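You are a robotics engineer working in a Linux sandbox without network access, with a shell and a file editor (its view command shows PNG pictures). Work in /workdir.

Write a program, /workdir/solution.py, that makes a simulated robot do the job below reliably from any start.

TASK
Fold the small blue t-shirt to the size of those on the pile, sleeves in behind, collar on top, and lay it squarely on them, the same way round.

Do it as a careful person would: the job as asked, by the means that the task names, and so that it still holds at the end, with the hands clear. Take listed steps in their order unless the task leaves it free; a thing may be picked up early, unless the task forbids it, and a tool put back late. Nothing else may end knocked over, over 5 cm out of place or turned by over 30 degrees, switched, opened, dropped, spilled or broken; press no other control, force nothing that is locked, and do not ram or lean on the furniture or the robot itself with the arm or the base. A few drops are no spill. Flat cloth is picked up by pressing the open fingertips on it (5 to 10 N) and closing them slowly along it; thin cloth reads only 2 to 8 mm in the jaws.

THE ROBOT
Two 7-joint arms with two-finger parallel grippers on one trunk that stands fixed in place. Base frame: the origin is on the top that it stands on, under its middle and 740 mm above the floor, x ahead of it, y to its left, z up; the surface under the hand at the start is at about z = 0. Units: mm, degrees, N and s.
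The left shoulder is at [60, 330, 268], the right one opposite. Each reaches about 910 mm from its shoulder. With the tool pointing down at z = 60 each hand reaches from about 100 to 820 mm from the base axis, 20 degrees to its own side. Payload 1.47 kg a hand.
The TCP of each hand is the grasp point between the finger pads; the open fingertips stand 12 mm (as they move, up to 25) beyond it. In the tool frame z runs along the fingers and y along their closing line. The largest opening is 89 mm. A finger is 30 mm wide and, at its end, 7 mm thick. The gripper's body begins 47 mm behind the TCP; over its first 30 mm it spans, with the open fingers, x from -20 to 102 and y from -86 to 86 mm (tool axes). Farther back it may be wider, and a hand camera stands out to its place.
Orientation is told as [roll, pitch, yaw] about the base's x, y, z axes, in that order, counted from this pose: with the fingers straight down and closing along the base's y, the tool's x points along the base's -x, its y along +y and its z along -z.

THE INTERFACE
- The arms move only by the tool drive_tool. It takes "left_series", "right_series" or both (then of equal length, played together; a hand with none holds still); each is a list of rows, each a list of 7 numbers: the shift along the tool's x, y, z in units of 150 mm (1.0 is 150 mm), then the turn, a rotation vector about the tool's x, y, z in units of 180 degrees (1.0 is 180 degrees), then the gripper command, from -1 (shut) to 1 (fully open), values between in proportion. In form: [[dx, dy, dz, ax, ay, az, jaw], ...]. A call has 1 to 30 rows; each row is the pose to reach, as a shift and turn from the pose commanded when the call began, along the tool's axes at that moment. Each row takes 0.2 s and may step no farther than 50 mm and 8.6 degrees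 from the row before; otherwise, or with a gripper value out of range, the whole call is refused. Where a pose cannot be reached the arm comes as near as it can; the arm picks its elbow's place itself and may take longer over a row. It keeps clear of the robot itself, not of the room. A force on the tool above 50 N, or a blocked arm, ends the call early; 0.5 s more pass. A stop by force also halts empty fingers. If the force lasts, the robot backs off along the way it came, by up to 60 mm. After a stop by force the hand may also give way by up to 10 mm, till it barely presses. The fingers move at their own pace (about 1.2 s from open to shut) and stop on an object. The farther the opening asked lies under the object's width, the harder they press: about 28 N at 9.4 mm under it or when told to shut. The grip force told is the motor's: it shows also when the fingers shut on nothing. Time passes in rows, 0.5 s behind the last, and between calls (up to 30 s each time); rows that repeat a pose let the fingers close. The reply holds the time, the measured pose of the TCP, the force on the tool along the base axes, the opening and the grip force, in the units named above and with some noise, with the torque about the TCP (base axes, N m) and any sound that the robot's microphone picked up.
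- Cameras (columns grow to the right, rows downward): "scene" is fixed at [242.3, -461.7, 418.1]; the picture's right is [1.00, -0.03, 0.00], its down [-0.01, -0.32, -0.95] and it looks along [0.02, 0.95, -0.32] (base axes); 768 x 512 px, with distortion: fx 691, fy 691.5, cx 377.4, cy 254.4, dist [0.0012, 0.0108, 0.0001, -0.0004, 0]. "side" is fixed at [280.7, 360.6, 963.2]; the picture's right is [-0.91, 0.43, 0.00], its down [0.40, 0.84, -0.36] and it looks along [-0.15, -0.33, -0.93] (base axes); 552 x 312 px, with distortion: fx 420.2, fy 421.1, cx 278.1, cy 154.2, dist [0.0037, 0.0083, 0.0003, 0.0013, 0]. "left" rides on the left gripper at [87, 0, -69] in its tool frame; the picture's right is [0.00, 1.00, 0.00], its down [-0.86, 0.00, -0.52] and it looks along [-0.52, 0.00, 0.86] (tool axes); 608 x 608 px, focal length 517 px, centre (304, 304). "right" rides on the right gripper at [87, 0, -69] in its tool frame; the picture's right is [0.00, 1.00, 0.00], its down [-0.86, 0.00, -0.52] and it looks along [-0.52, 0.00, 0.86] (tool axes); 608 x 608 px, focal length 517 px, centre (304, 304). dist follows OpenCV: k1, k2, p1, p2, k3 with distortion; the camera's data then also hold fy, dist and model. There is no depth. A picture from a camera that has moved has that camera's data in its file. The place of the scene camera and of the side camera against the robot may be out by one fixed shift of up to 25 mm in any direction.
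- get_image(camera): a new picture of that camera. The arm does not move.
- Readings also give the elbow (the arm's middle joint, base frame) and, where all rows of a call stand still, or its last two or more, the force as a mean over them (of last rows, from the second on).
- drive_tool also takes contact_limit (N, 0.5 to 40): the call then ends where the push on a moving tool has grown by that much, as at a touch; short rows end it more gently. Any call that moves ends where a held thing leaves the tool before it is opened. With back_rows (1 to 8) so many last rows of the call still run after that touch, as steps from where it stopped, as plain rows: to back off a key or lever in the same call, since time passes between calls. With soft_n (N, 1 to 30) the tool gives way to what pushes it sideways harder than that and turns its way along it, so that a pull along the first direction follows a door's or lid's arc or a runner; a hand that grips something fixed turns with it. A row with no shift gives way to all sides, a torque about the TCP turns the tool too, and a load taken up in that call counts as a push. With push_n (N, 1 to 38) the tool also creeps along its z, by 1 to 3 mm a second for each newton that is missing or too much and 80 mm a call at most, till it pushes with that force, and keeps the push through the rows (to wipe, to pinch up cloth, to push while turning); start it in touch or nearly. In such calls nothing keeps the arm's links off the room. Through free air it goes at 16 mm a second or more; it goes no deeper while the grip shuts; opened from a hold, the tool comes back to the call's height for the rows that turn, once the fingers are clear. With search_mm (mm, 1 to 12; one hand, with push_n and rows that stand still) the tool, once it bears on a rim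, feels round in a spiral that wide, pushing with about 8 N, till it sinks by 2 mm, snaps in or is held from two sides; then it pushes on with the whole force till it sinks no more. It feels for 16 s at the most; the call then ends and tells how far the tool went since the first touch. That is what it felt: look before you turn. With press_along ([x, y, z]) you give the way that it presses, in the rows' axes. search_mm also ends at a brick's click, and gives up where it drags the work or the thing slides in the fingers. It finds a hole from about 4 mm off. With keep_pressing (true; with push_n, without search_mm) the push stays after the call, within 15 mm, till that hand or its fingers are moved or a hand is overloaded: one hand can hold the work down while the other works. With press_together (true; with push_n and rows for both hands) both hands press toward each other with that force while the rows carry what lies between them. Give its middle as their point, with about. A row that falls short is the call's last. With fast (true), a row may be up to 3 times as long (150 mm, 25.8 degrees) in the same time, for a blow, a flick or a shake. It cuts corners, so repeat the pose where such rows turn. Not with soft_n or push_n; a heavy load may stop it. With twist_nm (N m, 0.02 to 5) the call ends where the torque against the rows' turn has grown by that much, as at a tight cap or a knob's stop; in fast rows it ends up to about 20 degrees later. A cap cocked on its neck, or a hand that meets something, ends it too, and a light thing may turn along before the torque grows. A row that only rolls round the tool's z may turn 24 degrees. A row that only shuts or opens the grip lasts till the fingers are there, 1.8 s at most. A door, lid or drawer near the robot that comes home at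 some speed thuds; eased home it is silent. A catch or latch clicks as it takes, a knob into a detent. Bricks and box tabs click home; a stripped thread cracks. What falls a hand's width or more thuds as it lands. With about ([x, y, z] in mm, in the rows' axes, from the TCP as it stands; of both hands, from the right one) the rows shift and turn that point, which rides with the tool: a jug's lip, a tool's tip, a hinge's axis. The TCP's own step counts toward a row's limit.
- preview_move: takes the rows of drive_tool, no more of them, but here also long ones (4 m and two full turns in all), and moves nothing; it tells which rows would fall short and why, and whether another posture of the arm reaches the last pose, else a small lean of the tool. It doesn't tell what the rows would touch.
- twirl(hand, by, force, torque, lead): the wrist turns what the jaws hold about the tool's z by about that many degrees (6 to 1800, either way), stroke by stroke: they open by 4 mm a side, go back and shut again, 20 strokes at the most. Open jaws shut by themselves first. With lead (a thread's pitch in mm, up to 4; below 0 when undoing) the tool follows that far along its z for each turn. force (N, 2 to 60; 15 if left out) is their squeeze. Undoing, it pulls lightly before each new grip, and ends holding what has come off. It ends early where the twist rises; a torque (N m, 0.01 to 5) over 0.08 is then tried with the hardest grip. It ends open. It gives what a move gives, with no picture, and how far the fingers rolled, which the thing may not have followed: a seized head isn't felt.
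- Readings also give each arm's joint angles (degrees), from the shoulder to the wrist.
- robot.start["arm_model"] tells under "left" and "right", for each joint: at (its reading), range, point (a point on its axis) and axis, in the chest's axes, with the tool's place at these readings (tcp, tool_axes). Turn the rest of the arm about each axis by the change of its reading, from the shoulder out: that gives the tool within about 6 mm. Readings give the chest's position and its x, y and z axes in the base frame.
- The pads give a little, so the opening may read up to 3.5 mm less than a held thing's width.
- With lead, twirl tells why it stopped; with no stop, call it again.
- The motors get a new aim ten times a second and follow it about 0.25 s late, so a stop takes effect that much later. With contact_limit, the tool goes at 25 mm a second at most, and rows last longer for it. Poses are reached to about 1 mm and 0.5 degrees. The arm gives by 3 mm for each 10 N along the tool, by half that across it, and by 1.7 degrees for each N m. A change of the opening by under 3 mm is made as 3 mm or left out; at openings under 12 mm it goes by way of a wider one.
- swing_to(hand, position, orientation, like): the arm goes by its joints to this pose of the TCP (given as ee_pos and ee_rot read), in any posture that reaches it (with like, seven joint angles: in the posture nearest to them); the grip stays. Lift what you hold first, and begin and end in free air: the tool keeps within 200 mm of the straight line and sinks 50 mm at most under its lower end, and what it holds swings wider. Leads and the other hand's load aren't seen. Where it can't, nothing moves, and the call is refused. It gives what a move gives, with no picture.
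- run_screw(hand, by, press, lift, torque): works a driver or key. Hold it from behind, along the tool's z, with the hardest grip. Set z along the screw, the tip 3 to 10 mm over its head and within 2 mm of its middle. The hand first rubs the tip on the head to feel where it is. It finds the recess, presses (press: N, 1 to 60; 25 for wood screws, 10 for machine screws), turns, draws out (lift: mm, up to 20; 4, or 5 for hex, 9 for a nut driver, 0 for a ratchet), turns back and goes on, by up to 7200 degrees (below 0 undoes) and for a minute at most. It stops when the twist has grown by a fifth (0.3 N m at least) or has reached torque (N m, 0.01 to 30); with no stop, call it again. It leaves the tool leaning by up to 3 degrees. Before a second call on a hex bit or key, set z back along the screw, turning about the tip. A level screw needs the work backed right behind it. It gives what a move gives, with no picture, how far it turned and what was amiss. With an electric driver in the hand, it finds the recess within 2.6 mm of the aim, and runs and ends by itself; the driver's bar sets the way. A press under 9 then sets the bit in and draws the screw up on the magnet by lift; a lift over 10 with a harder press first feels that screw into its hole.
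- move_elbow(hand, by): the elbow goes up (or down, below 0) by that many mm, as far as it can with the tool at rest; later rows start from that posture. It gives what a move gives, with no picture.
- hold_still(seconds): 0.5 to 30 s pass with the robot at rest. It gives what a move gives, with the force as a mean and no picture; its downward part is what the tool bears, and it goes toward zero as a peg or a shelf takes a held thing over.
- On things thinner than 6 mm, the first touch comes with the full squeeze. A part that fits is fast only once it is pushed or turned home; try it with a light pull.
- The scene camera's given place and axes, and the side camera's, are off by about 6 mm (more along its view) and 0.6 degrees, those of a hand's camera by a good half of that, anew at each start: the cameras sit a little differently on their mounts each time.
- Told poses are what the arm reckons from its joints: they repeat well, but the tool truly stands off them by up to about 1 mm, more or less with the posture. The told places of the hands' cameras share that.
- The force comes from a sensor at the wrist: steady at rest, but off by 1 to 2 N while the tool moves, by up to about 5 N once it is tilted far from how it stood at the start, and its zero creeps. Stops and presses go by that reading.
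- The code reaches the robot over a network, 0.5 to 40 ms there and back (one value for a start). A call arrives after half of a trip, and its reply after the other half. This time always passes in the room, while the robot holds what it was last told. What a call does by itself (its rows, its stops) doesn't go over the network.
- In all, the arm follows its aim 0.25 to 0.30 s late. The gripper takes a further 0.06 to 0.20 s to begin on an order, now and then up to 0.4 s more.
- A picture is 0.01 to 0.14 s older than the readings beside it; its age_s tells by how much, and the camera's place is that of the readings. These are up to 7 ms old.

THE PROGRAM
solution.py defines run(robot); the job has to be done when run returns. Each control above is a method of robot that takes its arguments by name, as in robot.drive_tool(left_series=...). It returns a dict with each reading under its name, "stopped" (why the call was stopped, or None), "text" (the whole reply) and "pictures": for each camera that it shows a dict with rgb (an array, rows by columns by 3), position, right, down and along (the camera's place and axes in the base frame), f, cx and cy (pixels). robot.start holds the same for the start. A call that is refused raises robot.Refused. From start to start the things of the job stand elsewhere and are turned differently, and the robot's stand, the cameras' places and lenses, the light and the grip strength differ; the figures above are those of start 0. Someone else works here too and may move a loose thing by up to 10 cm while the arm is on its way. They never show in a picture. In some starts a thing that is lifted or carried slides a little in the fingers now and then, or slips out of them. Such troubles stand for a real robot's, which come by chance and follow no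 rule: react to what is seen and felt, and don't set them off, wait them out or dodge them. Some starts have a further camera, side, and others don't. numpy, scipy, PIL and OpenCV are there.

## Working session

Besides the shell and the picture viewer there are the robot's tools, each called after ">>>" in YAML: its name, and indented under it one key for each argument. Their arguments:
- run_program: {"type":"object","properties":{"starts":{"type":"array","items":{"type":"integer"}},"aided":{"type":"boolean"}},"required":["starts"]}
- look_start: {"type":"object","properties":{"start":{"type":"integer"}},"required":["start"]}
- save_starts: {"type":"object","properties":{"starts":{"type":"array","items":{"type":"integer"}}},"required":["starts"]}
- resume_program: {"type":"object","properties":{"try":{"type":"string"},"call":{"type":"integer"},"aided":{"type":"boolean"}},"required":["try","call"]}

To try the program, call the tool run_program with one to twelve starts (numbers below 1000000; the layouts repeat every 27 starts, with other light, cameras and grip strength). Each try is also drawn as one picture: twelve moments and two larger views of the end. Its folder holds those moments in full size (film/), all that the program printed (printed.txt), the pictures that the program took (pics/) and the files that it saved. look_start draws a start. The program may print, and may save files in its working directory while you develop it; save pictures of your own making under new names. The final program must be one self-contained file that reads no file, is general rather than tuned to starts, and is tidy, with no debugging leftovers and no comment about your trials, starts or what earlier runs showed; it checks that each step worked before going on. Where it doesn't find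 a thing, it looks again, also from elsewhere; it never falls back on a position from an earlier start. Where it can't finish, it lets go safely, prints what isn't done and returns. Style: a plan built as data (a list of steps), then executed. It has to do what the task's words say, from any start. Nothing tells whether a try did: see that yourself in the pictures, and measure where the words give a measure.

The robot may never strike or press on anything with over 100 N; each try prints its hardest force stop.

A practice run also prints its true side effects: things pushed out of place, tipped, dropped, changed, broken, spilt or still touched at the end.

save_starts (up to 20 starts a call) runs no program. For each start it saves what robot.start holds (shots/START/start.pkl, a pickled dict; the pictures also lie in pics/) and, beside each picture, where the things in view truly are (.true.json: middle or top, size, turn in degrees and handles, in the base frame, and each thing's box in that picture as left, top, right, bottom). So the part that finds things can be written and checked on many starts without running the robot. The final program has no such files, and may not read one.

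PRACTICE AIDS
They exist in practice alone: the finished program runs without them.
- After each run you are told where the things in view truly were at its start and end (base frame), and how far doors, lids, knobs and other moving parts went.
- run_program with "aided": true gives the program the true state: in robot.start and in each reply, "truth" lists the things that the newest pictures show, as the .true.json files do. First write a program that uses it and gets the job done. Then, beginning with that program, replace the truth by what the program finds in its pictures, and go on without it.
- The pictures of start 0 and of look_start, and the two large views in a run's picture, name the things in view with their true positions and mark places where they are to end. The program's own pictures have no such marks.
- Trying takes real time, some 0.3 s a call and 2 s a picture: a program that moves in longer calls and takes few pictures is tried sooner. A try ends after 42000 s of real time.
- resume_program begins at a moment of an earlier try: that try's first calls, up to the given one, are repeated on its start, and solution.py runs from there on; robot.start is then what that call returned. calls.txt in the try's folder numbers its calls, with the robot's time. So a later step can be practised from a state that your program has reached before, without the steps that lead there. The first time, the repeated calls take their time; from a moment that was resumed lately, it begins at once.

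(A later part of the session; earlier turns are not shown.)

```bash
cd /workdir; sed -n 1,330p job.py
```

```text
HIGH, CLOSE = 680.0, 480.0
TIGHT, TOO_TIGHT = -12.0, -24.0
BRISKLY = {"step": 100, "turn": 22, "fast": True}
TIME_LIMIT = 170.0


def backed(p, by):
    """The pose drawn back along the fingers."""
    return np.r_[p[:3] - by * axes_of(p)[:, 2], p[3:]]


class Pile:
    """A folded shirt's rectangle at the height of its top, with the frame at its collar."""

    def __init__(self, view, patch, height):
        self.height = height
        corners = cv2.boxPoints(cv2.minAreaRect(outline(patch).astype(np.float32))).astype(float)
        short, long = sorted((corners[1] - corners[0], corners[2] - corners[1]), key=norm)
        self.width, self.length, self.middle = norm(short), norm(long), corners.mean(0)
        self.fullness = patch.sum() * CELL ** 2 / (self.width * self.length)
        logo = patches(ndimage.binary_fill_holes(cv2.morphologyEx(view.logo(patch).astype(np.uint8), cv2.MORPH_CLOSE, disc(4))), 1200)
        self.logo = GRID[logo[0]].mean(0) if logo else None
        if logo and long @ (self.logo - self.middle) > 0:
            long = -long
        self.frame = Frame(self.middle + long / 2, heading(long))

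    def corners(self, margin=0.0):
        u, v = self.width / 2 + margin, self.length + margin
        return self.frame.to_table([(u, -margin), (u, v), (-u, v), (-u, -margin)])

    def shade(self, view):
        """The cells that the pile covers in a view of the table."""
        foot = self.corners(9)
        top = view.eye[:2] + (foot - view.eye[:2]) * view.eye[2] / (view.eye[2] - self.height)
        return filled(cv2.convexHull(np.vstack([foot, top]).astype(np.float32))[:, 0])


class Job:
    def __init__(self, robot):
        self.arms = Arms(robot)
        self.top = self.room = self.pile = self.frame = self.patch = self.packet = self.shirt_at = None
        self.seen_from = self.last_lay = self.way_back = None
        self.face_up, self.print_shows, self.on_pile, self.stacked = True, False, False, False
        self.sites, self.misses = {}, 0

    # Moving

    def move(self, paths, **options):
        stopped = self.arms.go(paths, **options)
        if stopped:
            raise Setback(stopped)

    def route(self, goals):
        """The way for the empty hands to their goals, one after the other or by their own sides if they would meet."""
        at = dict(self.arms.at)
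        goals = {**at, **goals}
        ahead = {h: changed(p, xy=(max(p[0], 360), p[1]), z=max(p[2], 330)) for h, p in at.items()}
        routes = [[goals], *([{**at, h: goals[h]}, goals] for h in HANDS), [PARKED, goals]]
        routes += [[{**at, h: PARKED[h]}, PARKED, goals] for h in HANDS] + [[PARKED, {**PARKED, h: goals[h]}, goals] for h in HANDS]
        routes += [[ahead, {**ahead, h: PARKED[h]}, PARKED, goals] for h in HANDS]

        def spare(route):
            stops = [at] + route
            poses = {h: np.vstack([np.linspace(a[h], b[h], 16)[1:-1] for a, b in zip(stops, stops[1:])]) for h in HANDS}
            return min(self.room.ease_of_both(poses).min(), 12) - 2 * len(route)
        tried = []
        for route in sorted(routes, key=spare, reverse=True):
            paths = {h: [stop[h] for stop in route] for h in HANDS}
            tried.append((self.arms.shortfall(paths), paths))
            if tried[-1][0] == 0:
                break
        return min(tried, key=lambda entry: entry[0])[1]

    def travel(self, route):
        self.arms.go(route, **BRISKLY)
        if max(norm(self.arms.position(h) - route[h][-1][:3]) for h in HANDS) > 15:
            raise Miss("the hands do not get where they should")

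    def park(self):
        for _ in range(3):
            self.arms.go(self.route(PARKED), **BRISKLY)
            for hand in HANDS:
                self.arms.straighten(hand)
            if all(map(self.arms.parked, HANDS)):
                return
        raise Setback("the hands cannot be drawn back")

    def choose(self, ways, least=TOO_TIGHT):
        """The roomiest of the ways that the robot can follow: the route to its start and its paths, or None."""
        tried = []
        for spare, paths in ways:
            if spare < least or len(tried) == 4 or (tried and tried[-1][0] == 0):
                break
            above = {h: changed(backed(path[0], 20), z=path[0][2] + 110, opening=JAWS) for h, path in paths.items()}
            route = self.route({**PARKED, **above})
            short = self.arms.shortfall({h: route[h] + paths.get(h, [])[:-1] for h in HANDS})
            print('FIT', round(spare), short, {h: np.round([p[0], p[-1]]).astype(int).tolist() for h, p in paths.items()})
            tried.append((short, route, paths))
        best = min(tried, key=lambda entry: entry[0], default=(np.inf,))
        if best[0] >= 14: print('NOWAY', round(ways[0][0]), best[0])
        return best[1:] if best[0] < 14 else None

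    def pinch(self, way, jaws=JAWS, thickness=4.0, force=6.0):
        """Presses the parted fingertips on the cloth where the paths begin and shuts them along it; returns the rest of the paths."""
        if way is None:
            raise Setback("the arms have no room for the next move")
        route, paths = way
        jaws, force = jaws + 8 * min(self.misses, 2), min(force + self.misses, 9)
        self.travel(route)
        self.seen_from, self.way_back = None, [{h: changed(path[0], z=path[0][2] + 25) for h, path in paths.items()}]
        self.move({h: changed(backed(path[0], thickness + 7), opening=jaws) for h, path in paths.items()}, step=40)
        still = 4 + int(thickness // 20) * 8
        self.move({h: [self.arms.at[h]] * still + [changed(self.arms.at[h], opening=0)] for h in paths}, push_n=force)
        if not self.holding(paths):
            self.misses += 1
            raise Miss("the fingers catch no cloth")
        self.misses = 0
        return {h: path[1:] for h, path in paths.items()}

    def holding(self, hands):
        return all(self.arms.opening(hand) >= 1.0 for hand in hands)

    def carry(self, paths, step):
        """Carries the cloth along the paths and remembers the way."""
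        self.move({h: [changed(p, opening=0) for p in path] for h, path in paths.items()}, step=step)
        self.way_back += [dict(zip(paths, stop)) for stop in zip(*paths.values())]

    def draw_taut(self, widest):
        """Moves the hands apart until the cloth between them pulls; returns how far apart to keep the fingertips."""
        at = self.arms.at
        line = at["left"][:2] - at["right"][:2]
        slack = max(widest - norm(line), 10) / 2
        taut = self.arms.go({h: changed(at[h], xy=at[h][:2] + SIDE[h] * slack * unit(line)) for h in HANDS}, step=10, contact_limit=2.0)
        left, right = (at[h][:3] + FINGERTIP * axes_of(at[h])[:, 2] for h in HANDS)
        return norm(left - right) - (8 if taut else 0)

    def put_down(self, paths, step):
        self.carry({h: path[:-1] for h, path in paths.items()}, step)
        self.release(paths)

    def release(self, paths):
        """Parts the fingers, brushes on to the paths' ends and rises."""
        self.way_back = None
        self.move({h: [path[-2], path[-1], changed(path[-1], z=path[-1][2] + 30), changed(path[-1], z=path[-1][2] + 110)]
                   for h, path in paths.items()}, step=42)
        self.park()

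    def let_go(self):
        """Takes what the hands hold back down to where they got it, opens them and parks them."""
        at, stops, self.way_back = self.arms.at, self.way_back, None
        if stops:
            self.arms.go({h: [changed(stop[h], opening=0) for stop in stops[::-1]] for h in stops[0]})
            self.arms.go({h: changed(at[h], opening=JAWS) for h in stops[0]})
        self.arms.go({h: changed(at[h], z=max(at[h][2] + 30, 200), opening=max(at[h][6], JAWS)) for h in HANDS})
        if self.room:
            self.park()

    # Looking

    def look(self, xy, height):
        """A picture from straight above, by the hand of that side."""
        hand = "left" if xy[1] > 40 else "right"
        nearest, farthest = (300, 480) if height > CLOSE else (200, 600)
        x = np.clip(xy[0], nearest, min(farthest, self.room.wall - 110))
        self.travel(self.route({**PARKED, hand: eye([x, xy[1], height], 0, 0)}))
        return self.arms.picture(hand)

    def look_at_whole(self, xy, z):
        """A close view that shows the whole patch of cloth next to xy."""
        for height in (CLOSE, CLOSE, HIGH):
            view = View(self.look(xy, height), z)
            found = patches(view.cloth, 6000)
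            if found:
                patch = min(found, key=lambda p: norm(GRID[p] - xy).min())
                middle = GRID[patch].mean(0)
                if view.whole(patch) and norm(middle - xy) < 45:
                    return view, patch
                xy = middle
        return None, None

    def find_shirt(self, height, z):
        """Looks for the shirt where it was last, then all over the table, until all of it has been seen."""
        if self.seen_from == height:
            return
        views, xy, asked = [], self.shirt_at, height
        elsewhere = [(380, 10), (380, 300), (380, -280)]
        for _ in range(7):
            views.append(View(self.look(xy, height), z))
            seen = np.any([v.seen for v in views], axis=0)
            found = patches(merged(views, [v.cloth & ~self.pile.shade(v) for v in views]), 9000)
            if not found and not elsewhere:
                break
            if not found:
                xy, height = elsewhere.pop(0), HIGH
                continue
            self.patch = ndimage.binary_fill_holes(found[0])
            self.shirt_at = GRID[self.patch].mean(0)
            cut = (depth_in(self.patch) > -5) & ~seen
            if not cut.any() or len(views) > 3:
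                self.print_shows = merged(views, [v.logo(self.patch & v.cloth) for v in views]).sum() * CELL ** 2 > 250
                self.seen_from = asked
                return
            xy, height = (GRID[cut].mean(0) + self.shirt_at) / 2, HIGH
        raise Setback("the shirt is not to be seen")

    def find_pile(self, xy):
        view, patch = self.look_at_whole(xy, self.pile.height if self.pile else 60.0)
        if view is None:
            return None
        pile = Pile(view, patch, self.pile.height if self.pile else 60.0)
        if pile.fullness < 0.85 or pile.logo is None:
            return None
        if self.pile:
            return pile
        aside = View(self.look(view.eye[:2] + [0, 110 if view.eye[1] < -150 or view.eye[1] > 40 else -110], CLOSE), 60.0)
        again = [Pile(aside, p, 60.0).logo for p in patches(aside.cloth, 6000)]
        shifts = [logo - pile.logo for logo in again if logo is not None and norm(logo - pile.logo) < 25]
        base = aside.eye[:2] - view.eye[:2]
        height = view.eye[2] - (view.eye[2] - 60.0) / (1 - shifts[0] @ base / (base @ base)) if shifts else 60.0
        view = View(view.picture, height)
        return Pile(view, min(patches(view.cloth, 6000), key=lambda p: norm(GRID[p] - pile.middle).min()), height)

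    def find_edges(self):
        """Fits the frame to the sides that still lie open, or else to the chest."""
        self.find_shirt(HIGH, 5.0)
        profile, v = Profile(self.patch, self.frame), np.arange(230, 400, 10)
        sides = {side: HALF_WIDTH for side in (1, -1) if np.median(profile.side(side, v)) > HALF_WIDTH - 16}
        self.frame = settled(self.patch, self.frame, sides) if sides else settled_by_chest(self.patch, self.frame)
        return Profile(self.patch, self.frame)

    def find_packet(self):
        self.shirt_at = self.frame.to_table((0, 112))
        self.find_shirt(CLOSE, 12.0)
        middle, _, angle = cv2.minAreaRect(outline(self.patch).astype(np.float32))
        frame = Frame(middle, self.frame.angle + wrap(4 * (angle - self.frame.angle)) / 4).shifted((0, -110))
        self.packet = packet = Packet(self.patch, settled_by_chest(self.patch, frame))
        self.frame = packet.frame
        self.report(); print('PACKET', packet.width, packet.length, round(packet.fullness, 2), round(packet.overhang, 1))
        wider, longer = packet.width - self.pile.width, packet.length - self.pile.length
        if not (-22 < wider < 28 and -25 < longer < 36) or packet.fullness < 0.85 or packet.overhang > 22:
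            raise Setback("the folded shirt is out of shape")

    def report(self):
        p = Profile(self.patch, self.frame); v = np.array([50, 100, 150, 200, 260, 320, 380, 420]); u = np.arange(-80, 81, 20)
        print('FRAME', self.frame.origin, round(self.frame.angle, 1), 'L', p.side(1, v), 'R', p.side(-1, v), 'top', p.top(u), 'bottom', p.bottom(u))

    # Spreading out

    def site(self, angle):
        """The best place for folding with the collar pointing about that way."""
        if angle not in self.sites:
            self.sites[angle] = site = self.room.site(FOOTPRINT, lambda f: site_merit(self.room, f), angle, self.shirt_at)
            print('SITE', site.origin, round(site.angle), np.array(site_merit(self.room, site)))
        return self.sites[angle]

    def edges_to_lift(self, ring, match):
        """The edges that the shirt may be lifted by, the most promising first, each with whether it is the hem."""
        def held(edge):
            return self.last_lay is not None and self.last_lay.held(edge)
        edges = [((a, b), True) for _, a, b in straight_edges(ring)
                 if not held((a, b)) and (match is None or match.from_table((a + b) / 2)[1] > LENGTH - 70)][:1]
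        if match:
            ends = [(*nearest_corners(ring, match, corner), is_hem) for corner, is_hem in ((HALF_SHAPE[-1], True), (SHOULDER, False))]
            edges += [(edge, is_hem) for edge, _, is_hem in sorted(ends, key=lambda end: end[1] + 90 * held(end[0]))]
        elif self.last_lay:
            edges.append((end_corners(ring, -self.last_lay.frame.axes[1]), True))
        return [(edge, is_hem) for edge, is_hem in edges if norm(edge[0] - edge[1]) > 165]

    def lay_out_by_edge(self, edge, is_hem):
        """Takes the hem or the shoulders by their corners and lays the shirt out face down, or failing that face up."""
        grips = edge_grips(self.patch, *edge)
        wearers = grips[::-1] if self.face_up == is_hem else grips
        for angle, hands, face_up in ((0, wearers, False), (180, wearers[::-1], False), (0, wearers[::-1] if is_hem else wearers, True)):
            if hands[0][1] - hands[1][1] < -120:
                continue
            lay = Lay(self.site(angle), by_hem=is_hem or face_up)
            print('HEM' if is_hem else 'SHOULDERS', angle, face_up, *edge)
            way = self.choose(lay.ways(self.room, *hands))
            if way:
                self.lay_out(lay, self.pinch(way), 2 * HALF_WIDTH + (10 if is_hem else 60))
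                self.face_up = face_up
                return True
        return False

    def lay_out_by_tips(self, ring):
        """Takes two tips that lie well apart."""
        def merit(pair):
            return -abs(norm(pair[0][0] - pair[1][0]) - 320) - 0.3 * (pair[0][2] + pair[1][2])
        lay = Lay(self.site(0))
        pairs = sorted(combinations(tips(ring, widest=160), 2), key=merit, reverse=True)
        for pair in pairs[self.misses // 2:]:
            grips = sorted((pose(place + 20 * inward, 0, heading(inward)) for place, inward, _ in pair), key=lambda p: -p[1])
            print('TIPS', pair[0][0], pair[1][0])
            way = self.choose(lay.ways(self.room, *grips), TIGHT - 6)
            if way:
                self.lay_out(lay, self.pinch(way, jaws=50, thickness=8), 400)
                self.face_up = True
                return True
        return False

    def lay_out(self, lay, paths, widest):
        """Lifts the pinched shirt, draws it taut and lays it out."""
        self.carry({hand: path[:3] for hand, path in paths.items()}, 48)
        width = self.draw_taut(widest) if self.holding(HANDS) else HEM_GRIP
        spins = {h: self.arms.at[h][3] for h in HANDS}
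        spare, paths = self.room.fit(lay.paths(width), spins, pinch=False)
        while spare < 0 and width > HEM_GRIP + 10:
            width -= 20
            spare, paths = self.room.fit(lay.paths(width), spins, pinch=False)
        print('LAY', 0, round(width), spare)
        if spare < TOO_TIGHT:
            raise Setback("there is no room to lay the shirt out")
        self.shirt_at, self.last_lay = lay.frame.to_table((0, 235)), lay
        self.put_down(paths, 48)

    def move_to_site(self, xy, z, thickness):
        """One hand lifts the shirt at one place and puts it down where there is room."""
        site = self.site(0).to_table((0, 180))
        ridge = heading(site - xy) + 90
        path = [pose(xy, z, ridge), pose(xy, z + 330, ridge)] + Frame(site, ridge - 90).path([(0, 0, z + 330), (0, 30, 40)], 90, brush=5)
        self.put_down(self.pinch(self.choose(self.room.ways(shared(path))), jaws=60, thickness=thickness), 40)
        self.shirt_at, self.last_lay = site, None

    # The steps: each looks, and tells that it is done or else makes one more attempt

    def survey(self, attempt):
        shift = 60 * attempt
        wide = {"left": eye([380 + shift, 300, HIGH], 0, 0), "right": eye([380 + shift, -280, HIGH], 0, 0)}
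```

```bash
cd /workdir; sed -n 331,540p job.py; cat dev.py
```

```text
        self.move({h: [changed(self.arms.at[h], xy=wide[h][:2] + [40, 0], z=420, spin=0.6 * self.arms.at[h][3]), wide[h]] for h in HANDS},
                  step=90, turn=20, fast=True)
        views = [View(self.arms.picture(hand), 0) for hand in HANDS]
        self.move({"left": eye([380, 10 + shift, HIGH], 0, 0), "right": PARKED["right"]}, step=100, fast=True)
        views.append(View(self.arms.picture("left"), 0))
        cloth = np.any([v.cloth for v in views], axis=0) & np.all([v.cloth | ~v.seen for v in views], axis=0)
        found = sorted(patches(cloth, 3000), key=lambda p: GRID[p].mean(0)[1])
        if not found:
            return False
        self.top = bare_top(views, cloth)
        self.room = Room(self.top, cloth, 70.0)
        pile = next(filter(None, (self.find_pile(GRID[patch].mean(0)) for patch in found)), None)
        if pile is None:
            self.park()
            return False
        self.take_pile(pile)
        print('PILE', self.pile.middle, self.pile.frame.angle, self.pile.width, self.pile.length, self.pile.height, self.pile.fullness, 'wall', self.room.wall)
        loose = patches(cloth & ~filled(pile.corners(20)), 3000)
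        self.shirt_at = GRID[loose[0] if loose else self.top].mean(0)
        return True

    def take_pile(self, pile):
        self.pile, self.room = pile, Room(self.top, filled(pile.corners(7)), pile.height + 12)

    def clear_pile(self, attempt):
        """Takes the shirt off the pile if it has come to lie badly there."""
        if not self.on_pile:
            return True
        if self.misses < 2:
            self.move_to_site(self.pile.middle, self.pile.height + 8, 35)
        self.on_pile = self.stacked = False
        self.take_pile(self.find_pile(self.pile.middle) or self.pile)
        return True

    def spread(self, attempt):
        """Lifts the shirt by two ends and lays it out, until it lies flat and face down where it can be folded."""
        self.find_shirt(HIGH if self.last_lay else CLOSE, 5.0)
        match, share = best_match(self.patch)
        self.frame, misfit = lying_open(self.patch, match)
        if self.print_shows or misfit < 2:
            self.face_up = self.print_shows
        profile = Profile(self.patch, self.frame)
        sleeves = min(profile.side(side, np.arange(50, 216, 2.0)).max() for side in (1, -1)) - HALF_WIDTH
        print('STATE', self.patch.sum() * 4, round(share, 2), 'up' if self.face_up else 'down', self.print_shows, self.frame.origin, round(self.frame.angle), 'misfit', round(misfit, 2), 'sleeves', sleeves)
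        if misfit < 1 and not self.face_up and (sleeves > 14 or attempt > 3):
            print('MERIT', np.array(folding_merit(self.room, self.frame)))
            if min(folding_merit(self.room, self.frame)) > TOO_TIGHT + 4:
                self.last_lay = None
                return True
        ring = outline(self.patch)
        edges = self.edges_to_lift(ring, match if share > 0.42 else None) if self.misses < 3 and attempt % 6 < 5 else []
        if not (any(self.lay_out_by_edge(*edge) for edge in edges) or self.lay_out_by_tips(ring)):
            self.move_to_site(self.shirt_at, 0, 35)
        return False

    def draw_sleeves(self, attempt):
        """Takes the cuffs and draws the sleeves out flat."""
        self.find_shirt(HIGH, 5.0)
        self.frame = lying_open(self.patch, self.frame)[0]
        profile = Profile(self.patch, self.frame)
        cuffs = {side: profile.cuff(side) for side in (1, -1)}
        self.report(); print('CUFFS', cuffs)
        if min(cuff[0] for cuff in cuffs.values()) > CUFF[0] - (16, 36, 60)[attempt]:
            return True
        way = self.choose(self.room.ways(shared(*(cuff_path(self.frame, side, cuff) for side, cuff in cuffs.items()))), TIGHT)
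        if way and attempt < 2:
            paths = self.pinch(way)
            self.carry({hand: path[:1] for hand, path in paths.items()}, 20)
            self.arms.go({hand: changed(path[1], opening=0) for hand, path in paths.items()}, step=5, contact_limit=1.0)
            self.release({hand: np.array(path[1:]) + np.r_[self.arms.at[hand][:2] - path[1][:2], np.zeros(5)] for hand, path in paths.items()})
        return False

    def fold_side(self, attempt, side):
        """Turns the sleeve and the hem's corner over together, or one after the other where the arms are in each other's way."""
        profile, crease = self.find_edges(), self.pile.width / 2 + 1
        hem = profile.bottom(side * (profile.side(side, 370) - 25))
        cuff, corner = profile.cuff(side), np.array([profile.side(side, hem - 30), hem])
        self.report(); print('SIDE', side, 'crease', round(crease), 'cuff', cuff, 'corner', corner)
        paths = [sleeve_path(self.frame, side, crease, cuff)] * bool(cuff[0] > crease + 40)
        paths += [corner_path(self.frame, side, crease, corner)] * bool(corner[0] > crease + 15)
        if not paths:
            off = profile.side(side, np.arange(70, 231, 10)) - crease
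            if np.abs(off).max() > 25 or profile.bottom(0) < LENGTH - 60:
                raise Setback("the side is not folded straight")
            return True
        way = None if VAR.get('single') and len(paths) == 2 else self.choose(self.room.ways(shared(*paths)), TIGHT)
        self.shirt_at = self.frame.to_table((0, 230))
        self.put_down(self.pinch(way or self.choose(self.room.ways(shared(paths[0])))), 30)
        return False

    def fold_hem(self, attempt):
        """Both hands take the hem up to the shoulders, or one takes its middle where there is no room for two."""
        profile = self.find_edges()
        if profile.bottom(0) < 0.75 * LENGTH:
            self.find_packet()
            return True
        across = [side * (profile.side(side, profile.bottom(0) - 30) - 22) for side in (1, -1)]
        shift = profile.middle() - np.mean(across)
        length = self.pile.length + VAR.get('long', -6)
        *corners, middle = (hem_path(self.frame, (u, profile.bottom(u)), length, shift) for u in across + [np.mean(across)])
        way = self.choose(self.room.ways(shared(*corners))) or self.choose(self.room.ways(shared(middle)))
        self.shirt_at = self.frame.to_table((0, 112))
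        self.put_down(self.pinch(way, thickness=10, force=8), 36)
        return False

    def turn_round(self, attempt):
        """Turns the packet on the table so that, laid over, it has its collar where those on the pile have theirs."""
        self.find_packet()
        angle = self.pile.frame.angle + 180
        if abs(wrap(self.frame.angle - angle)) < 50 or VAR.get('onehand'):
            return True
        path, expected = self.packet.turn(self.room, angle)
        print('TURN', expected.origin, expected.angle)
        paths = self.pinch(self.choose(self.room.ways(shared(path))), jaws=FOLD_JAWS, thickness=14, force=8)
        self.frame = expected
        self.put_down(paths, 36)
        return False

    def stack(self, attempt):
        """Both hands lift the packet by the corners of its fold and lay it over onto the pile."""
        if self.stacked:
            return self.check_pile()
        self.find_packet()
        self.take_pile(self.find_pile(self.pile.middle) or self.pile)
        ways = [(spare - drawback, paths) for start, drawback in ((-40, 0), (-5, 8))
                for spare, paths in self.room.ways(self.packet.transfers(self.pile, start), MORE_LEANS)]
        paths = self.pinch(self.choose(sorted(ways, key=lambda way: -way[0])), jaws=FOLD_JAWS, thickness=14, force=8)
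        for first, last in ((0, 2), (2, 3)):
            self.carry({h: path[first:last] for h, path in paths.items()}, 36)
            self.on_pile = last == 3 and not any(self.holding([hand]) for hand in paths)
            if not self.holding(paths):
                raise Setback("the folded shirt has slipped out of the fingers")
        self.move({hand: [self.arms.at[hand]] * 3 for hand in paths})
        self.arms.picture('scene')
        self.on_pile = self.stacked = True
        self.put_down({h: path[3:] for h, path in paths.items()}, 30)
        return False

    def check_pile(self):
        """The shirt has to show its print in the right place and must not stand out over the pile."""
        pile = self.pile
        view, patch = self.look_at_whole(pile.middle, pile.height + 25)
        self.arms.picture('scene')
        logo = None if view is None else Pile(view, patch, pile.height + 25).logo
        if logo is None:
            raise Setback("the shirt's print does not show on the pile")
        off = pile.frame.from_table(logo) - (0, PRINT_DOWN + (pile.length - self.packet.length) / 2)
        standing_out = overhang(patch, pile.frame, pile.width, pile.length)
        print('FINAL', off, round(standing_out, 1), 'pile logo', pile.frame.from_table(pile.logo))
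        if VAR.pop('redo', 0) or np.abs(off).max() > 35 or standing_out > 35:
            raise Setback("the shirt does not lie squarely on the pile")
        self.park()
        return True


# What to do, by which step with which arguments, and how many attempts it is given.
PLAN = [
    ("find the shirt and the pile", Job.survey, (), 3),
    ("keep the pile clear", Job.clear_pile, (), 4),
    ("spread the shirt out face down", Job.spread, (), 14),
    ("draw the sleeves out", Job.draw_sleeves, (), 3),
    ("fold one side and its sleeve in", Job.fold_side, (1,), 5),
    ("fold the other side and its sleeve in", Job.fold_side, (-1,), 5),
    ("fold the hem up", Job.fold_hem, (), 4),
    ("turn the folded shirt round", Job.turn_round, (), 4),
    ("lay the shirt on the pile", Job.stack, (), 4),
]
BEGIN_AGAIN, SPREADING = 1, 2


def complete(job, step, arguments, attempts, deadline):
    for attempt in range(attempts):
        if job.arms.reply["time_s"] > deadline:
            break
        try:
            if step(job, attempt, *arguments):
                return
        except Miss as miss:
            print('MISS', miss)
            job.let_go()
    raise Setback("it does not work out")


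def run(robot):
    job, at, setbacks = Job(robot), 0, 0
    while at < len(PLAN):
        name, step, arguments, attempts = PLAN[at]
        print('STEP', name)
        try:
            complete(job, step, arguments, attempts, VAR.get('limit', TIME_LIMIT) if at <= SPREADING else np.inf)
            at += 1
        except Exception as trouble:
            print('SETBACK', f"Could not {name}: {trouble}."); print(traceback.format_exc() if not isinstance(trouble, Setback) else '')
            setbacks += 1
            try:
                job.let_go()
            except (Setback, robot.Refused) as more:
                print(f"The hands could not be parked: {more}.")
            if at == 0 or setbacks > VAR.get('setbacks', 0) or job.arms.reply["time_s"] > VAR.get('limit', TIME_LIMIT):
                print("Not done: " + "; ".join(entry[0] for entry in PLAN[at:]) + ".")
                return
            at = BEGIN_AGAIN


import pickle, time, sys, traceback, builtins
np.set_printoptions(precision=1, suppress=True, linewidth=220)
_LOG = open('log.txt', 'w')
def print(*a, **k):
    _LOG.write(' '.join(map(str, a)) + '\n'); _LOG.flush()
class Spy:
    def __init__(s, robot):
        s.r = robot; s.start = robot.start; s.Refused = robot.Refused; s.t0 = time.time(); s.n = 0; s.last = robot.start; s.truth = robot.start.get('truth')
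    def caller(s):
        f = sys._getframe(2)
        while f.f_code.co_name in ('go', 'picture', 'move', 'call', '<listcomp>', '<dictcomp>', 'carry', 'look', 'look_at_whole'): f = f.f_back
        return f.f_code.co_name
    def shirt(s):
        for t in s.truth or []:
            if t['name'].startswith('small'): return t
    def __getattr__(s, name):
        def call(**k):
            tag = s.caller(); rep = getattr(s.r, name)(**k)
            if name == 'preview_move': return rep
            s.n += 1; s.truth = rep.get('truth') or s.truth
            if name == 'get_image':
                P = rep['pictures'][k['camera']]
                P2 = dict(P, truth=rep.get('truth'), state={a: b for a, b in s.last.items() if a[:4] in ('left', 'righ')})
                pickle.dump(P2, open(f'v_{s.n:03d}_{tag}_{k["camera"]}.pkl', 'wb'))
                print(f'#{s.n} pic {tag} {k["camera"]}'); return rep
            L = s.last = rep; r = lambda v: '[' + ' '.join(f'{x:.0f}' for x in v) + ']'
            rows = len(k.get('left_series') or k.get('right_series') or [])
            print(f"#{s.n} [{time.time()-s.t0:.0f}s t={L['time_s']:.1f}] {tag} n={rows}", *[f"{h[0]}:{r(L[h+'_ee_pos'][:2])[:-1]} {L[h+'_ee_pos'][2]}] {r(L[h+'_ee_rot'])} F{L[h+'_ft_force']} o{L[h+'_opening']} g{L[h+'_gripper_force']}" for h in HANDS if h + '_series' in k or name != 'drive_tool'])
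            if L['stopped']: print('    STOP', L['stopped'][:150])
            for line in L['text'].split('\n'):
                if 'out of reach' in line or 'sound' in line or 'heard' in line: print('    NOTE', line[:220])
            t = s.shirt()
            if t and rep.get('truth'): print('      T', *[r(p) for p in t['own_corners'] + [t['neck']]], t['lies_open'], t['top_z'], 'q', r(L['left_joint angles']), r(L['right_joint angles']))
            return rep
        return call
_run = run
LAYOUT = {(292, 147): 0, (250, -51): 1, (351, -131): 2, (343, 5): 3, (369, -155): 4, (401, 285): 5, (298, 57): 6, (333, 174): 7, (296, 68): 8, (403, 135): 9, (346, -134): 10, (419, 197): 11, (313, -3): 12, (337, 72): 13, (309, 172): 14, (162, 74): 15, (298, 129): 16, (383, -79): 17, (321, 2): 18, (357, 3): 19, (444, 148): 20, (300, -40): 21, (327, 69): 22, (338, 233): 23, (325, 50): 24, (323, -122): 25, (345, 76): 26}
VAR = {}
def run(robot):
    try:
        T = robot.start.get('truth'); k = T and LAYOUT.get(tuple(int(x) for x in T[0]['centre'][:2]))
        VAR.update(globals().get('VARIANTS', {}).get(k, {})); print('LAYOUT', k, VAR)
        _run(Spy(robot))
    except BaseException:
        print('CRASH', traceback.format_exc()); builtins.print(traceback.format_exc()[-300:])
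```

```bash
cd /workdir; cat sm.py; cat fin.py; cat stg.py; python sm.py 016 22 24 12 3
```

```text
"""sm.py RUN starts: one-line digest of each log"""
import sys,re
for s in sys.argv[2:]:
    out=[]
    for l in open(f'/workdir/runs/{sys.argv[1]}_start{s}/log.txt'):
        l=l.strip()
        if re.match(r'#.* pinch n=(5|13) ',l): out.append('('+' '.join(re.findall(r'\] o([\d.-]+)',l))+')')
        elif l[:4]=='STEP': out.append('|')
        elif l[:5]=='STATE': out.append('s'+l.split()[2]+l.split()[3][0]+' m'+l.split('misfit ')[1].replace(' sleeves ','/'))
        elif l[:4]=='FIT ': out.append('F'+l.split()[1]+('' if l.split()[2]=='0.0' else '!'+l.split()[2]))
        elif l[:4] in('HEM ','SHOU'): out.append(l[0]+l.split()[1]+('up' if l.split()[2]=='True' else ''))
        elif l[:4]=='TIPS': out.append('T')
        elif l[:4]=='LAY ': out.append('L'+l.split()[2])
        elif l[:4] in('MISS','NOWA'): out.append(l.replace(' ',':'))
        elif l[:4]=='PACK' and 'P'+l[6:] not in out: out.append('P'+l[6:])
        elif l[:4]=='FINA': out.append(l.split(' pile')[0])
        elif l[:4] in('NOTE','STOP') and 'changed by as much' not in l: out.append('!!'+re.sub(r'out of reach, approached as far as the arm can: row \d+','',l)[5:120])
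        elif l[:7]=='SETBACK' or l[:5]=='CRASH': out.append('<<'+l.split(': ')[-1][-70:]+'>>')
    print(s,' '.join(out))
"""fin.py RUN starts: the pile before and after, in the pile's frame"""
import sys,glob,pickle
from stg import *
run=sys.argv[1]; rows=[]
for st in sys.argv[2:]:
    d=f'/workdir/runs/{run}_start{st}/'
    f=sorted(glob.glob(d+'v_*check_pile_[lr]*'))
    if not f: continue
    P0=pickle.load(open(sorted(glob.glob(d+'v_*find_pile*'))[-1],'rb'))
    T=[t for t in P0['truth'] or [] if t['name'].startswith('folded')]
    l=[x for x in open(d+'log.txt') if x.startswith('PILE')][0]; m=re.findall(r'-?[\d.]+',l); c=np.array([float(m[0]),float(m[1])]); ang=float(m[2])
    P=pickle.load(open(f[-1],'rb')); s=1.3
    im=crop(P,c,(165,150),s,80,ang)
    H,W=im.shape[:2]
    for a,b,col in((229/2,189/2,(255,0,0)),(229/2+25,189/2+25,(255,128,0))): cv2.rectangle(im,(int(W/2-b*s),int(H/2-a*s)),(int(W/2+b*s),int(H/2+a*s)),col,1)
    cv2.putText(im,st,(4,16),0,0.6,(255,0,0),2); rows.append(im)
while len(rows)%4: rows.append(rows[0]*0)
cv2.imwrite('/workdir/tmp/s.png',np.vstack([np.hstack(rows[i:i+4]) for i in range(0,len(rows),4)])[...,::-1])
"""stg.py RUN first last scale starts...: the shirt after each step in its own metric crop (rows = starts)"""
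import sys,glob,pickle
exec(open('/workdir/base.py').read())
def crop(P,c,half,s,z=6,ang=0):
    v,u=np.indices((int(2*half[0]*s),int(2*half[1]*s)))
    xy=c+turned(np.dstack([half[0]-v/s,half[1]-u/s]),ang)
    im=cv2.remap(P['rgb'],project(P,np.dstack([xy,u*0+z])).astype(np.float32),None,cv2.INTER_CUBIC)
    im=(255*np.clip(im/255.*1.3,0,1)**0.85).astype(np.uint8)
    for t in P.get('truth') or []:
        if t['name'].startswith('small'):
            for p,l in zip(t['own_corners']+[t['neck']],'hHsSN'):
                d=turned(np.array(p[:2])-c,-ang); q=(int((half[1]-d[1])*s),int((half[0]-d[0])*s)); cv2.circle(im,q,2,(255,255,0),-1); cv2.putText(im,l,(q[0]+3,q[1]),0,0.4,(255,255,0),1)
    return im
def centre(P):
    b,br=blueness(P['rgb'],1); m=((b>0.1)&~FINGERS&(br>25)).astype(np.uint8); l,n=ndimage.label(cv2.morphologyEx(m,cv2.MORPH_OPEN,disc(3)))
    i=min(range(1,n+1),key=lambda i:norm(np.array(ndimage.center_of_mass(l==i))-304)+(1e3 if (l==i).sum()<4000 else 0)); pts=on_plane(P,np.argwhere(l==i)[:,::-1],5); return (pts.min(0)+pts.max(0))/2
if __name__=='__main__':
    run,a,b,s=sys.argv[1],int(sys.argv[2]),int(sys.argv[3]),float(sys.argv[4]); rows=[]
    for st in sys.argv[5:]:
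        fs=sorted(glob.glob(f'/workdir/runs/{run}_start{st}/v_*find_shirt*'))[a:b]; ims=[]
        for f in fs:
            P=pickle.load(open(f,'rb')); im=crop(P,centre(P),(255,255),s); cv2.putText(im,f"{st} #{f.split('/')[-1][2:5]}",(4,14),0,0.5,(255,0,0),1); ims.append(im)
        ims+=[np.zeros((int(510*s),int(510*s),3),np.uint8)]*(b-a-len(ims)); rows.append(np.hstack(ims))
    cv2.imwrite('/workdir/tmp/s.png',np.vstack(rows)[...,::-1])
22 | | | s0.29u m43.15/-62.0 T F12 (4.4 6.8) L268 s0.43u m18.16/-18.0 H0 F12 (3.1 3.7) L273 s0.68d m0.44/60.0 | F25 (2.7 3.7) | F25 (3.1 2.7) | F22 (2.4 3.1) | F15 (2.4 2.4) P 176.0 213.0 0.96 8.6 | F25 (3.7) P 174.0 219.0 0.94 15.3 | F13 (4.8 5.4) FINAL [ -5.7 -11. ] 34.8
24 | | | s0.29u m45.53/-52.0 T F11 (4.4 6.4) L278 s0.44u m18.16/6.0 H0 F11 (2.8 3.6) L263 s0.78d m0.48/44.0 | F25 (3.2 3.2) | F25 (4.0 2.4) | F25 (3.6 3.2) | F12 (2.0 2.4) P 170.0 221.0 0.93 4.4 | | F22 (6.0) FINAL [ 13.3 -30.8] 26.3
12 | | | s0.25u m43.18/-62.0 T F12 (4.5 6.9) L271 s0.48u m18.16/-2.0 H0 F12 (3.3 3.6) L256 s0.61d m0.43/56.0 | F25 (2.7 3.3) | F25 (3.3 2.4) | F25 (2.4 3.6) | F22 (2.4 2.4) P 180.0 213.0 0.92 1.2 | F25 (3.9) P 178.0 227.0 0.92 3.0 | F-1 (3.3 4.5) !!stopped in row 7 (left hand): the arm was blocked (arm near the other arm); the commanded pose is now the measured  !!left hand  (row 6: the arm would meet the other arm; short by 6.0 mm and 0.0 degrees) << (arm near the other arm); the commanded pose is now the measured one.>> !!left hand  (row 1: the arm would meet the other arm; short by 5.0 mm and 0.0 degrees)
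3 | | | s0.3u m41.39/-58.0 T F11 (3.9 7.2) L269 s0.45u m18.16/-12.0 H0 F11 (3.6 3.6) L271 s0.57d m0.68/54.0 | F25 (2.1 3.6) | F25 (2.4) F25 (5.1) | F25 (6.0) F25 (4.8) | F16 (3.3 1.5) P 186.0 225.0 0.94 4.0 | | F22 (3.9) FINAL [ 10.  -28.3] 31.4
```

```bash
cd /workdir; rm -f tmp/s.png; python fin.py 016 22 24 12 3 18 11 5
```

```text
(no output)
```

View /workdir/tmp/s.png

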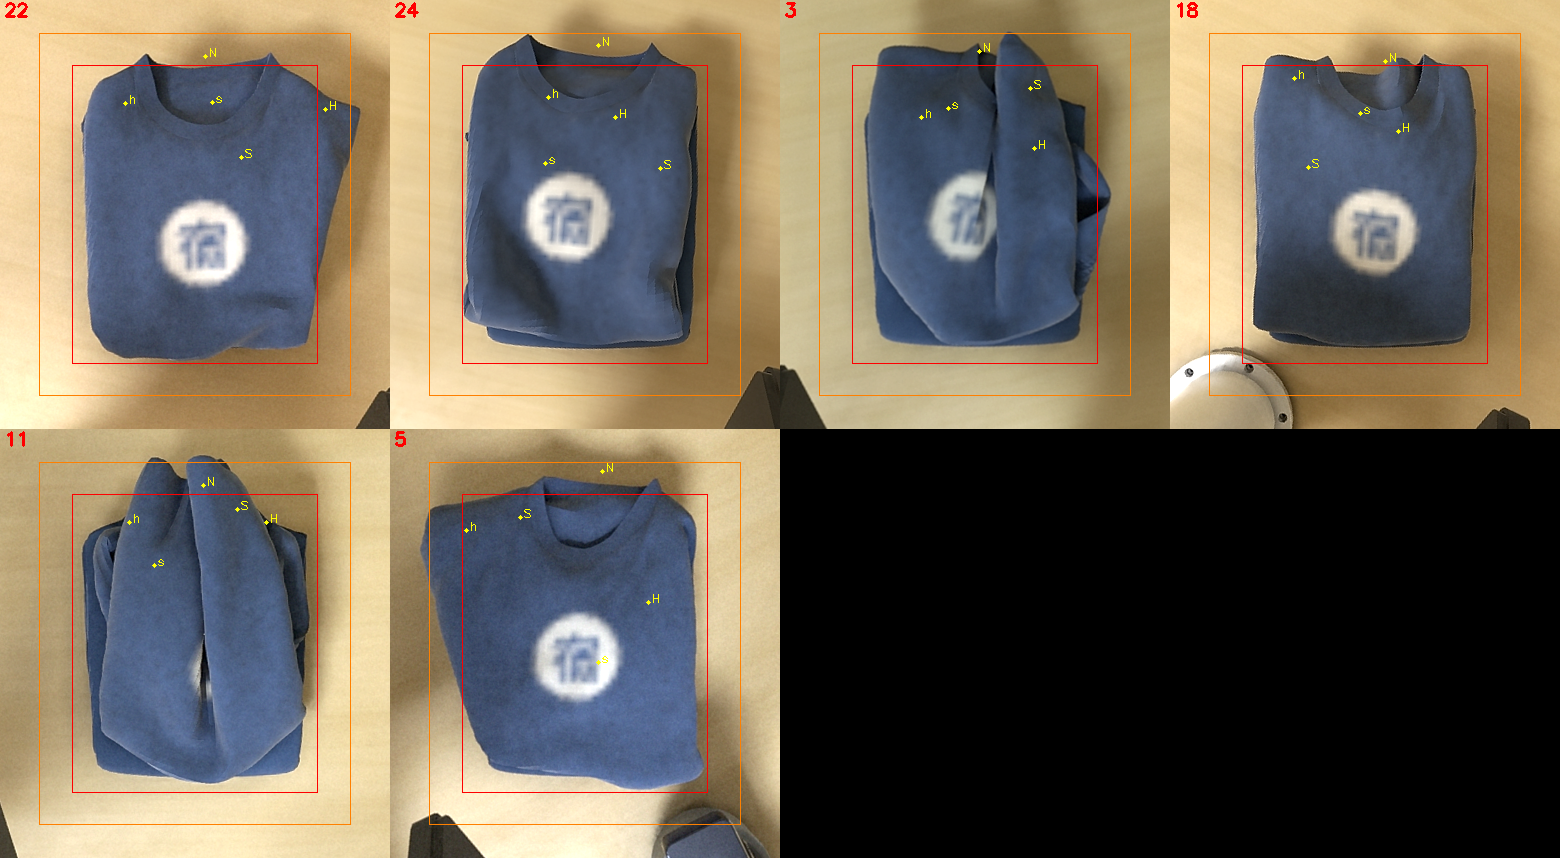

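```bash
cd /workdir; python sm.py 016 21 10 18 9 11 5 0 15
```

```text
21 | | | s0.25u m43.23/-64.0 T F12 (4.4 6.0) L263 s0.43u m18.16/-4.0 H0 F12 (2.8 4.0) L260 s0.65d m0.52/28.0 | F14 (4.8 4.0) F25 (4.0 3.2) | F25 (4.0) F25 (2.4) | F22 (3.2) F25 (2.4) | F21 (2.0 2.8) P 184.0 212.0 0.92 8.4 | F25 (3.2) P 184.0 217.0 0.92 5.5 | F-7!8.0 F-15!8.0 !!right hand  (row 6: the arm is stretched; short by 6.0 mm and 1.0 degrees) (0.0 6.8) MISS:the:fingers:catch:no:cloth !!right hand  (row 2: the arm is stretched; short by 30.0 mm and 0.0 degrees) P 186.0 221.0 0.91 1.9 NOWAY:-25:inf <<the arms have no room for the next move.>>
10 | | | s0.31u m41.01/-56.0 T F11 (4.0 5.3) L273 s0.41u m18.16/-14.0 H0 F11 (2.8 3.7) L279 s0.65d m0.76/34.0 | F25 (3.7 3.1) | F25 (4.0 2.5) | F25 (3.7 3.1) | F22 (2.8 2.8) !!stopped in row 1 (right hand): the arm was blocked (arm near the robot's body); the commanded pose is now the measu <<rm near the robot's body); the commanded pose is now the measured one.>>
18 | | | s0.24u m43.21/-64.0 T F12 (5.1 4.3) L282 s0.35u m18.16/-50.0 H0 F12 (4.3 3.5) L301 s0.6d m1.34/62.0 H0 F12 (3.1 3.9) L268 s0.65d m0.6/22.0 | F25 (2.7 4.3) F25 (3.9 4.7) | F25 (3.5 3.1) | F25 (3.5 4.7) | F22 (3.5 2.7) P 164.0 215.0 0.95 3.6 | | F20 (5.5) FINAL [ -6.8 -23.7] 16.8
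9 | | | s0.29u m43.4/-52.0 T F8 (4.0 6.8) L270 s0.39u m18.16/-2.0 H0 F8 (2.4 3.6) L267 s0.65d m0.42/54.0 S0 F14 (3.2 2.4) L279 s0.62d m1.16/66.0 H0 NOWAY:-29:inf H0 NOWAY:-28:inf S0 F14 (3.2 2.4) L272 s0.63d m1.24/70.0 H0 NOWAY:-26:inf H0 NOWAY:-26:inf S0 F14 (2.8 2.4) L278 s0.64d m1.48/82.0 T F8 (3.6 3.6) L289 <<it does not work out.>>
11 | | | s0.29u m43.25/-50.0 T F8 (3.9 7.3) L273 s0.4u m6.72/22.0 H0 F8 (3.1 3.9) L259 s0.6d m0.46/-2.0 S0 F11 (3.1 4.5) L264 s0.71d m1.16/28.0 H0 F8 (3.6 2.5) L283 s0.76d m0.58/56.0 | F-1 (2.5 2.5) | NOWAY:-261:inf F20 (2.5) F25 (3.9) | F4 (3.1 2.5) | F12 (3.1 2.0) P 192.0 224.0 0.93 0.5 | | F22 (4.8) <<the shirt's print does not show on the pile.>>
5 | | | s0.27u m43.31/-52.0 T F4 (4.0 5.5) L268 s0.39u m18.16/-18.0 H0 F4 (2.5 2.5) L251 s0.44d m0.88/18.0 | F25 (2.9 2.1) F25 (5.1 2.9) | NOWAY:-160:inf F25 (6.1) F25 (4.0) | F11 (3.6 2.9) | F10 (2.5 2.5) P 192.0 217.0 0.91 4.0 | F25 (3.6) P 188.0 231.0 0.91 2.9 | F16 (0.0 4.4) MISS:the:fingers:catch:no:cloth !!stopped in row 1 (left hand): the held thing left the tool; the commanded pose is now the measured one P 192.0 231.0 0.9 3.5 F15 (2.5 5.5) FINAL [  5.9 -17.9] 34.0
0 | | | s0.3u m43.38/-52.0 T F4 (6.5 8.1) L272 s0.46u m18.16/8.0 H0 F4 (3.5 3.2) L268 s0.68d m0.4/52.0 | F25 (4.9 2.7) | F22 (3.5 3.2) | F-10 (2.7 1.6) F25 (3.5) | F-5 (0.0 0.0) MISS:the:fingers:catch:no:cloth F0 (0.0 0.0) MISS:the:fingers:catch:no:cloth F-3 (1.6 0.0) !!stopped in row 5 (left hand): the arm was blocked (hand on the other arm); the commanded pose is now the measured o <<d (hand on the other arm); the commanded pose is now the measured one.>>
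15 | | | s0.31u m43.21/-50.0 T F-9 (3.8 7.0) L267 s0.5u m7.84/2.0 H0 F14 (3.5 3.5) L276 s0.7d m0.51/66.0 | F11 (1.9 3.8) | F-3!12.0 F-6!12.0 F-6!12.0 F-9!12.0 !!right hand  (row 1: the arm would meet the other arm; short by 19.0 mm and 0.0 degrees) (0.0 0.0) MISS:the:fingers:catch:no:cloth !!stopped in row 1 (left hand): the arm was blocked (arm near the other arm); the commanded pose is now the measured  F-3!76.0 F-6!76.0 F-6!76.0 F-9!76.0 NOWAY:-3:76.0 F5 (1.9) F22!107.0 F12!11.0 F5 (3.8) | F-5 (2.9 2.9) | F-16!35.0 F-24!77.0 NOWAY:-16:35.0 NOWAY:-24:inf <<the arms have no room for the next move.>>
```

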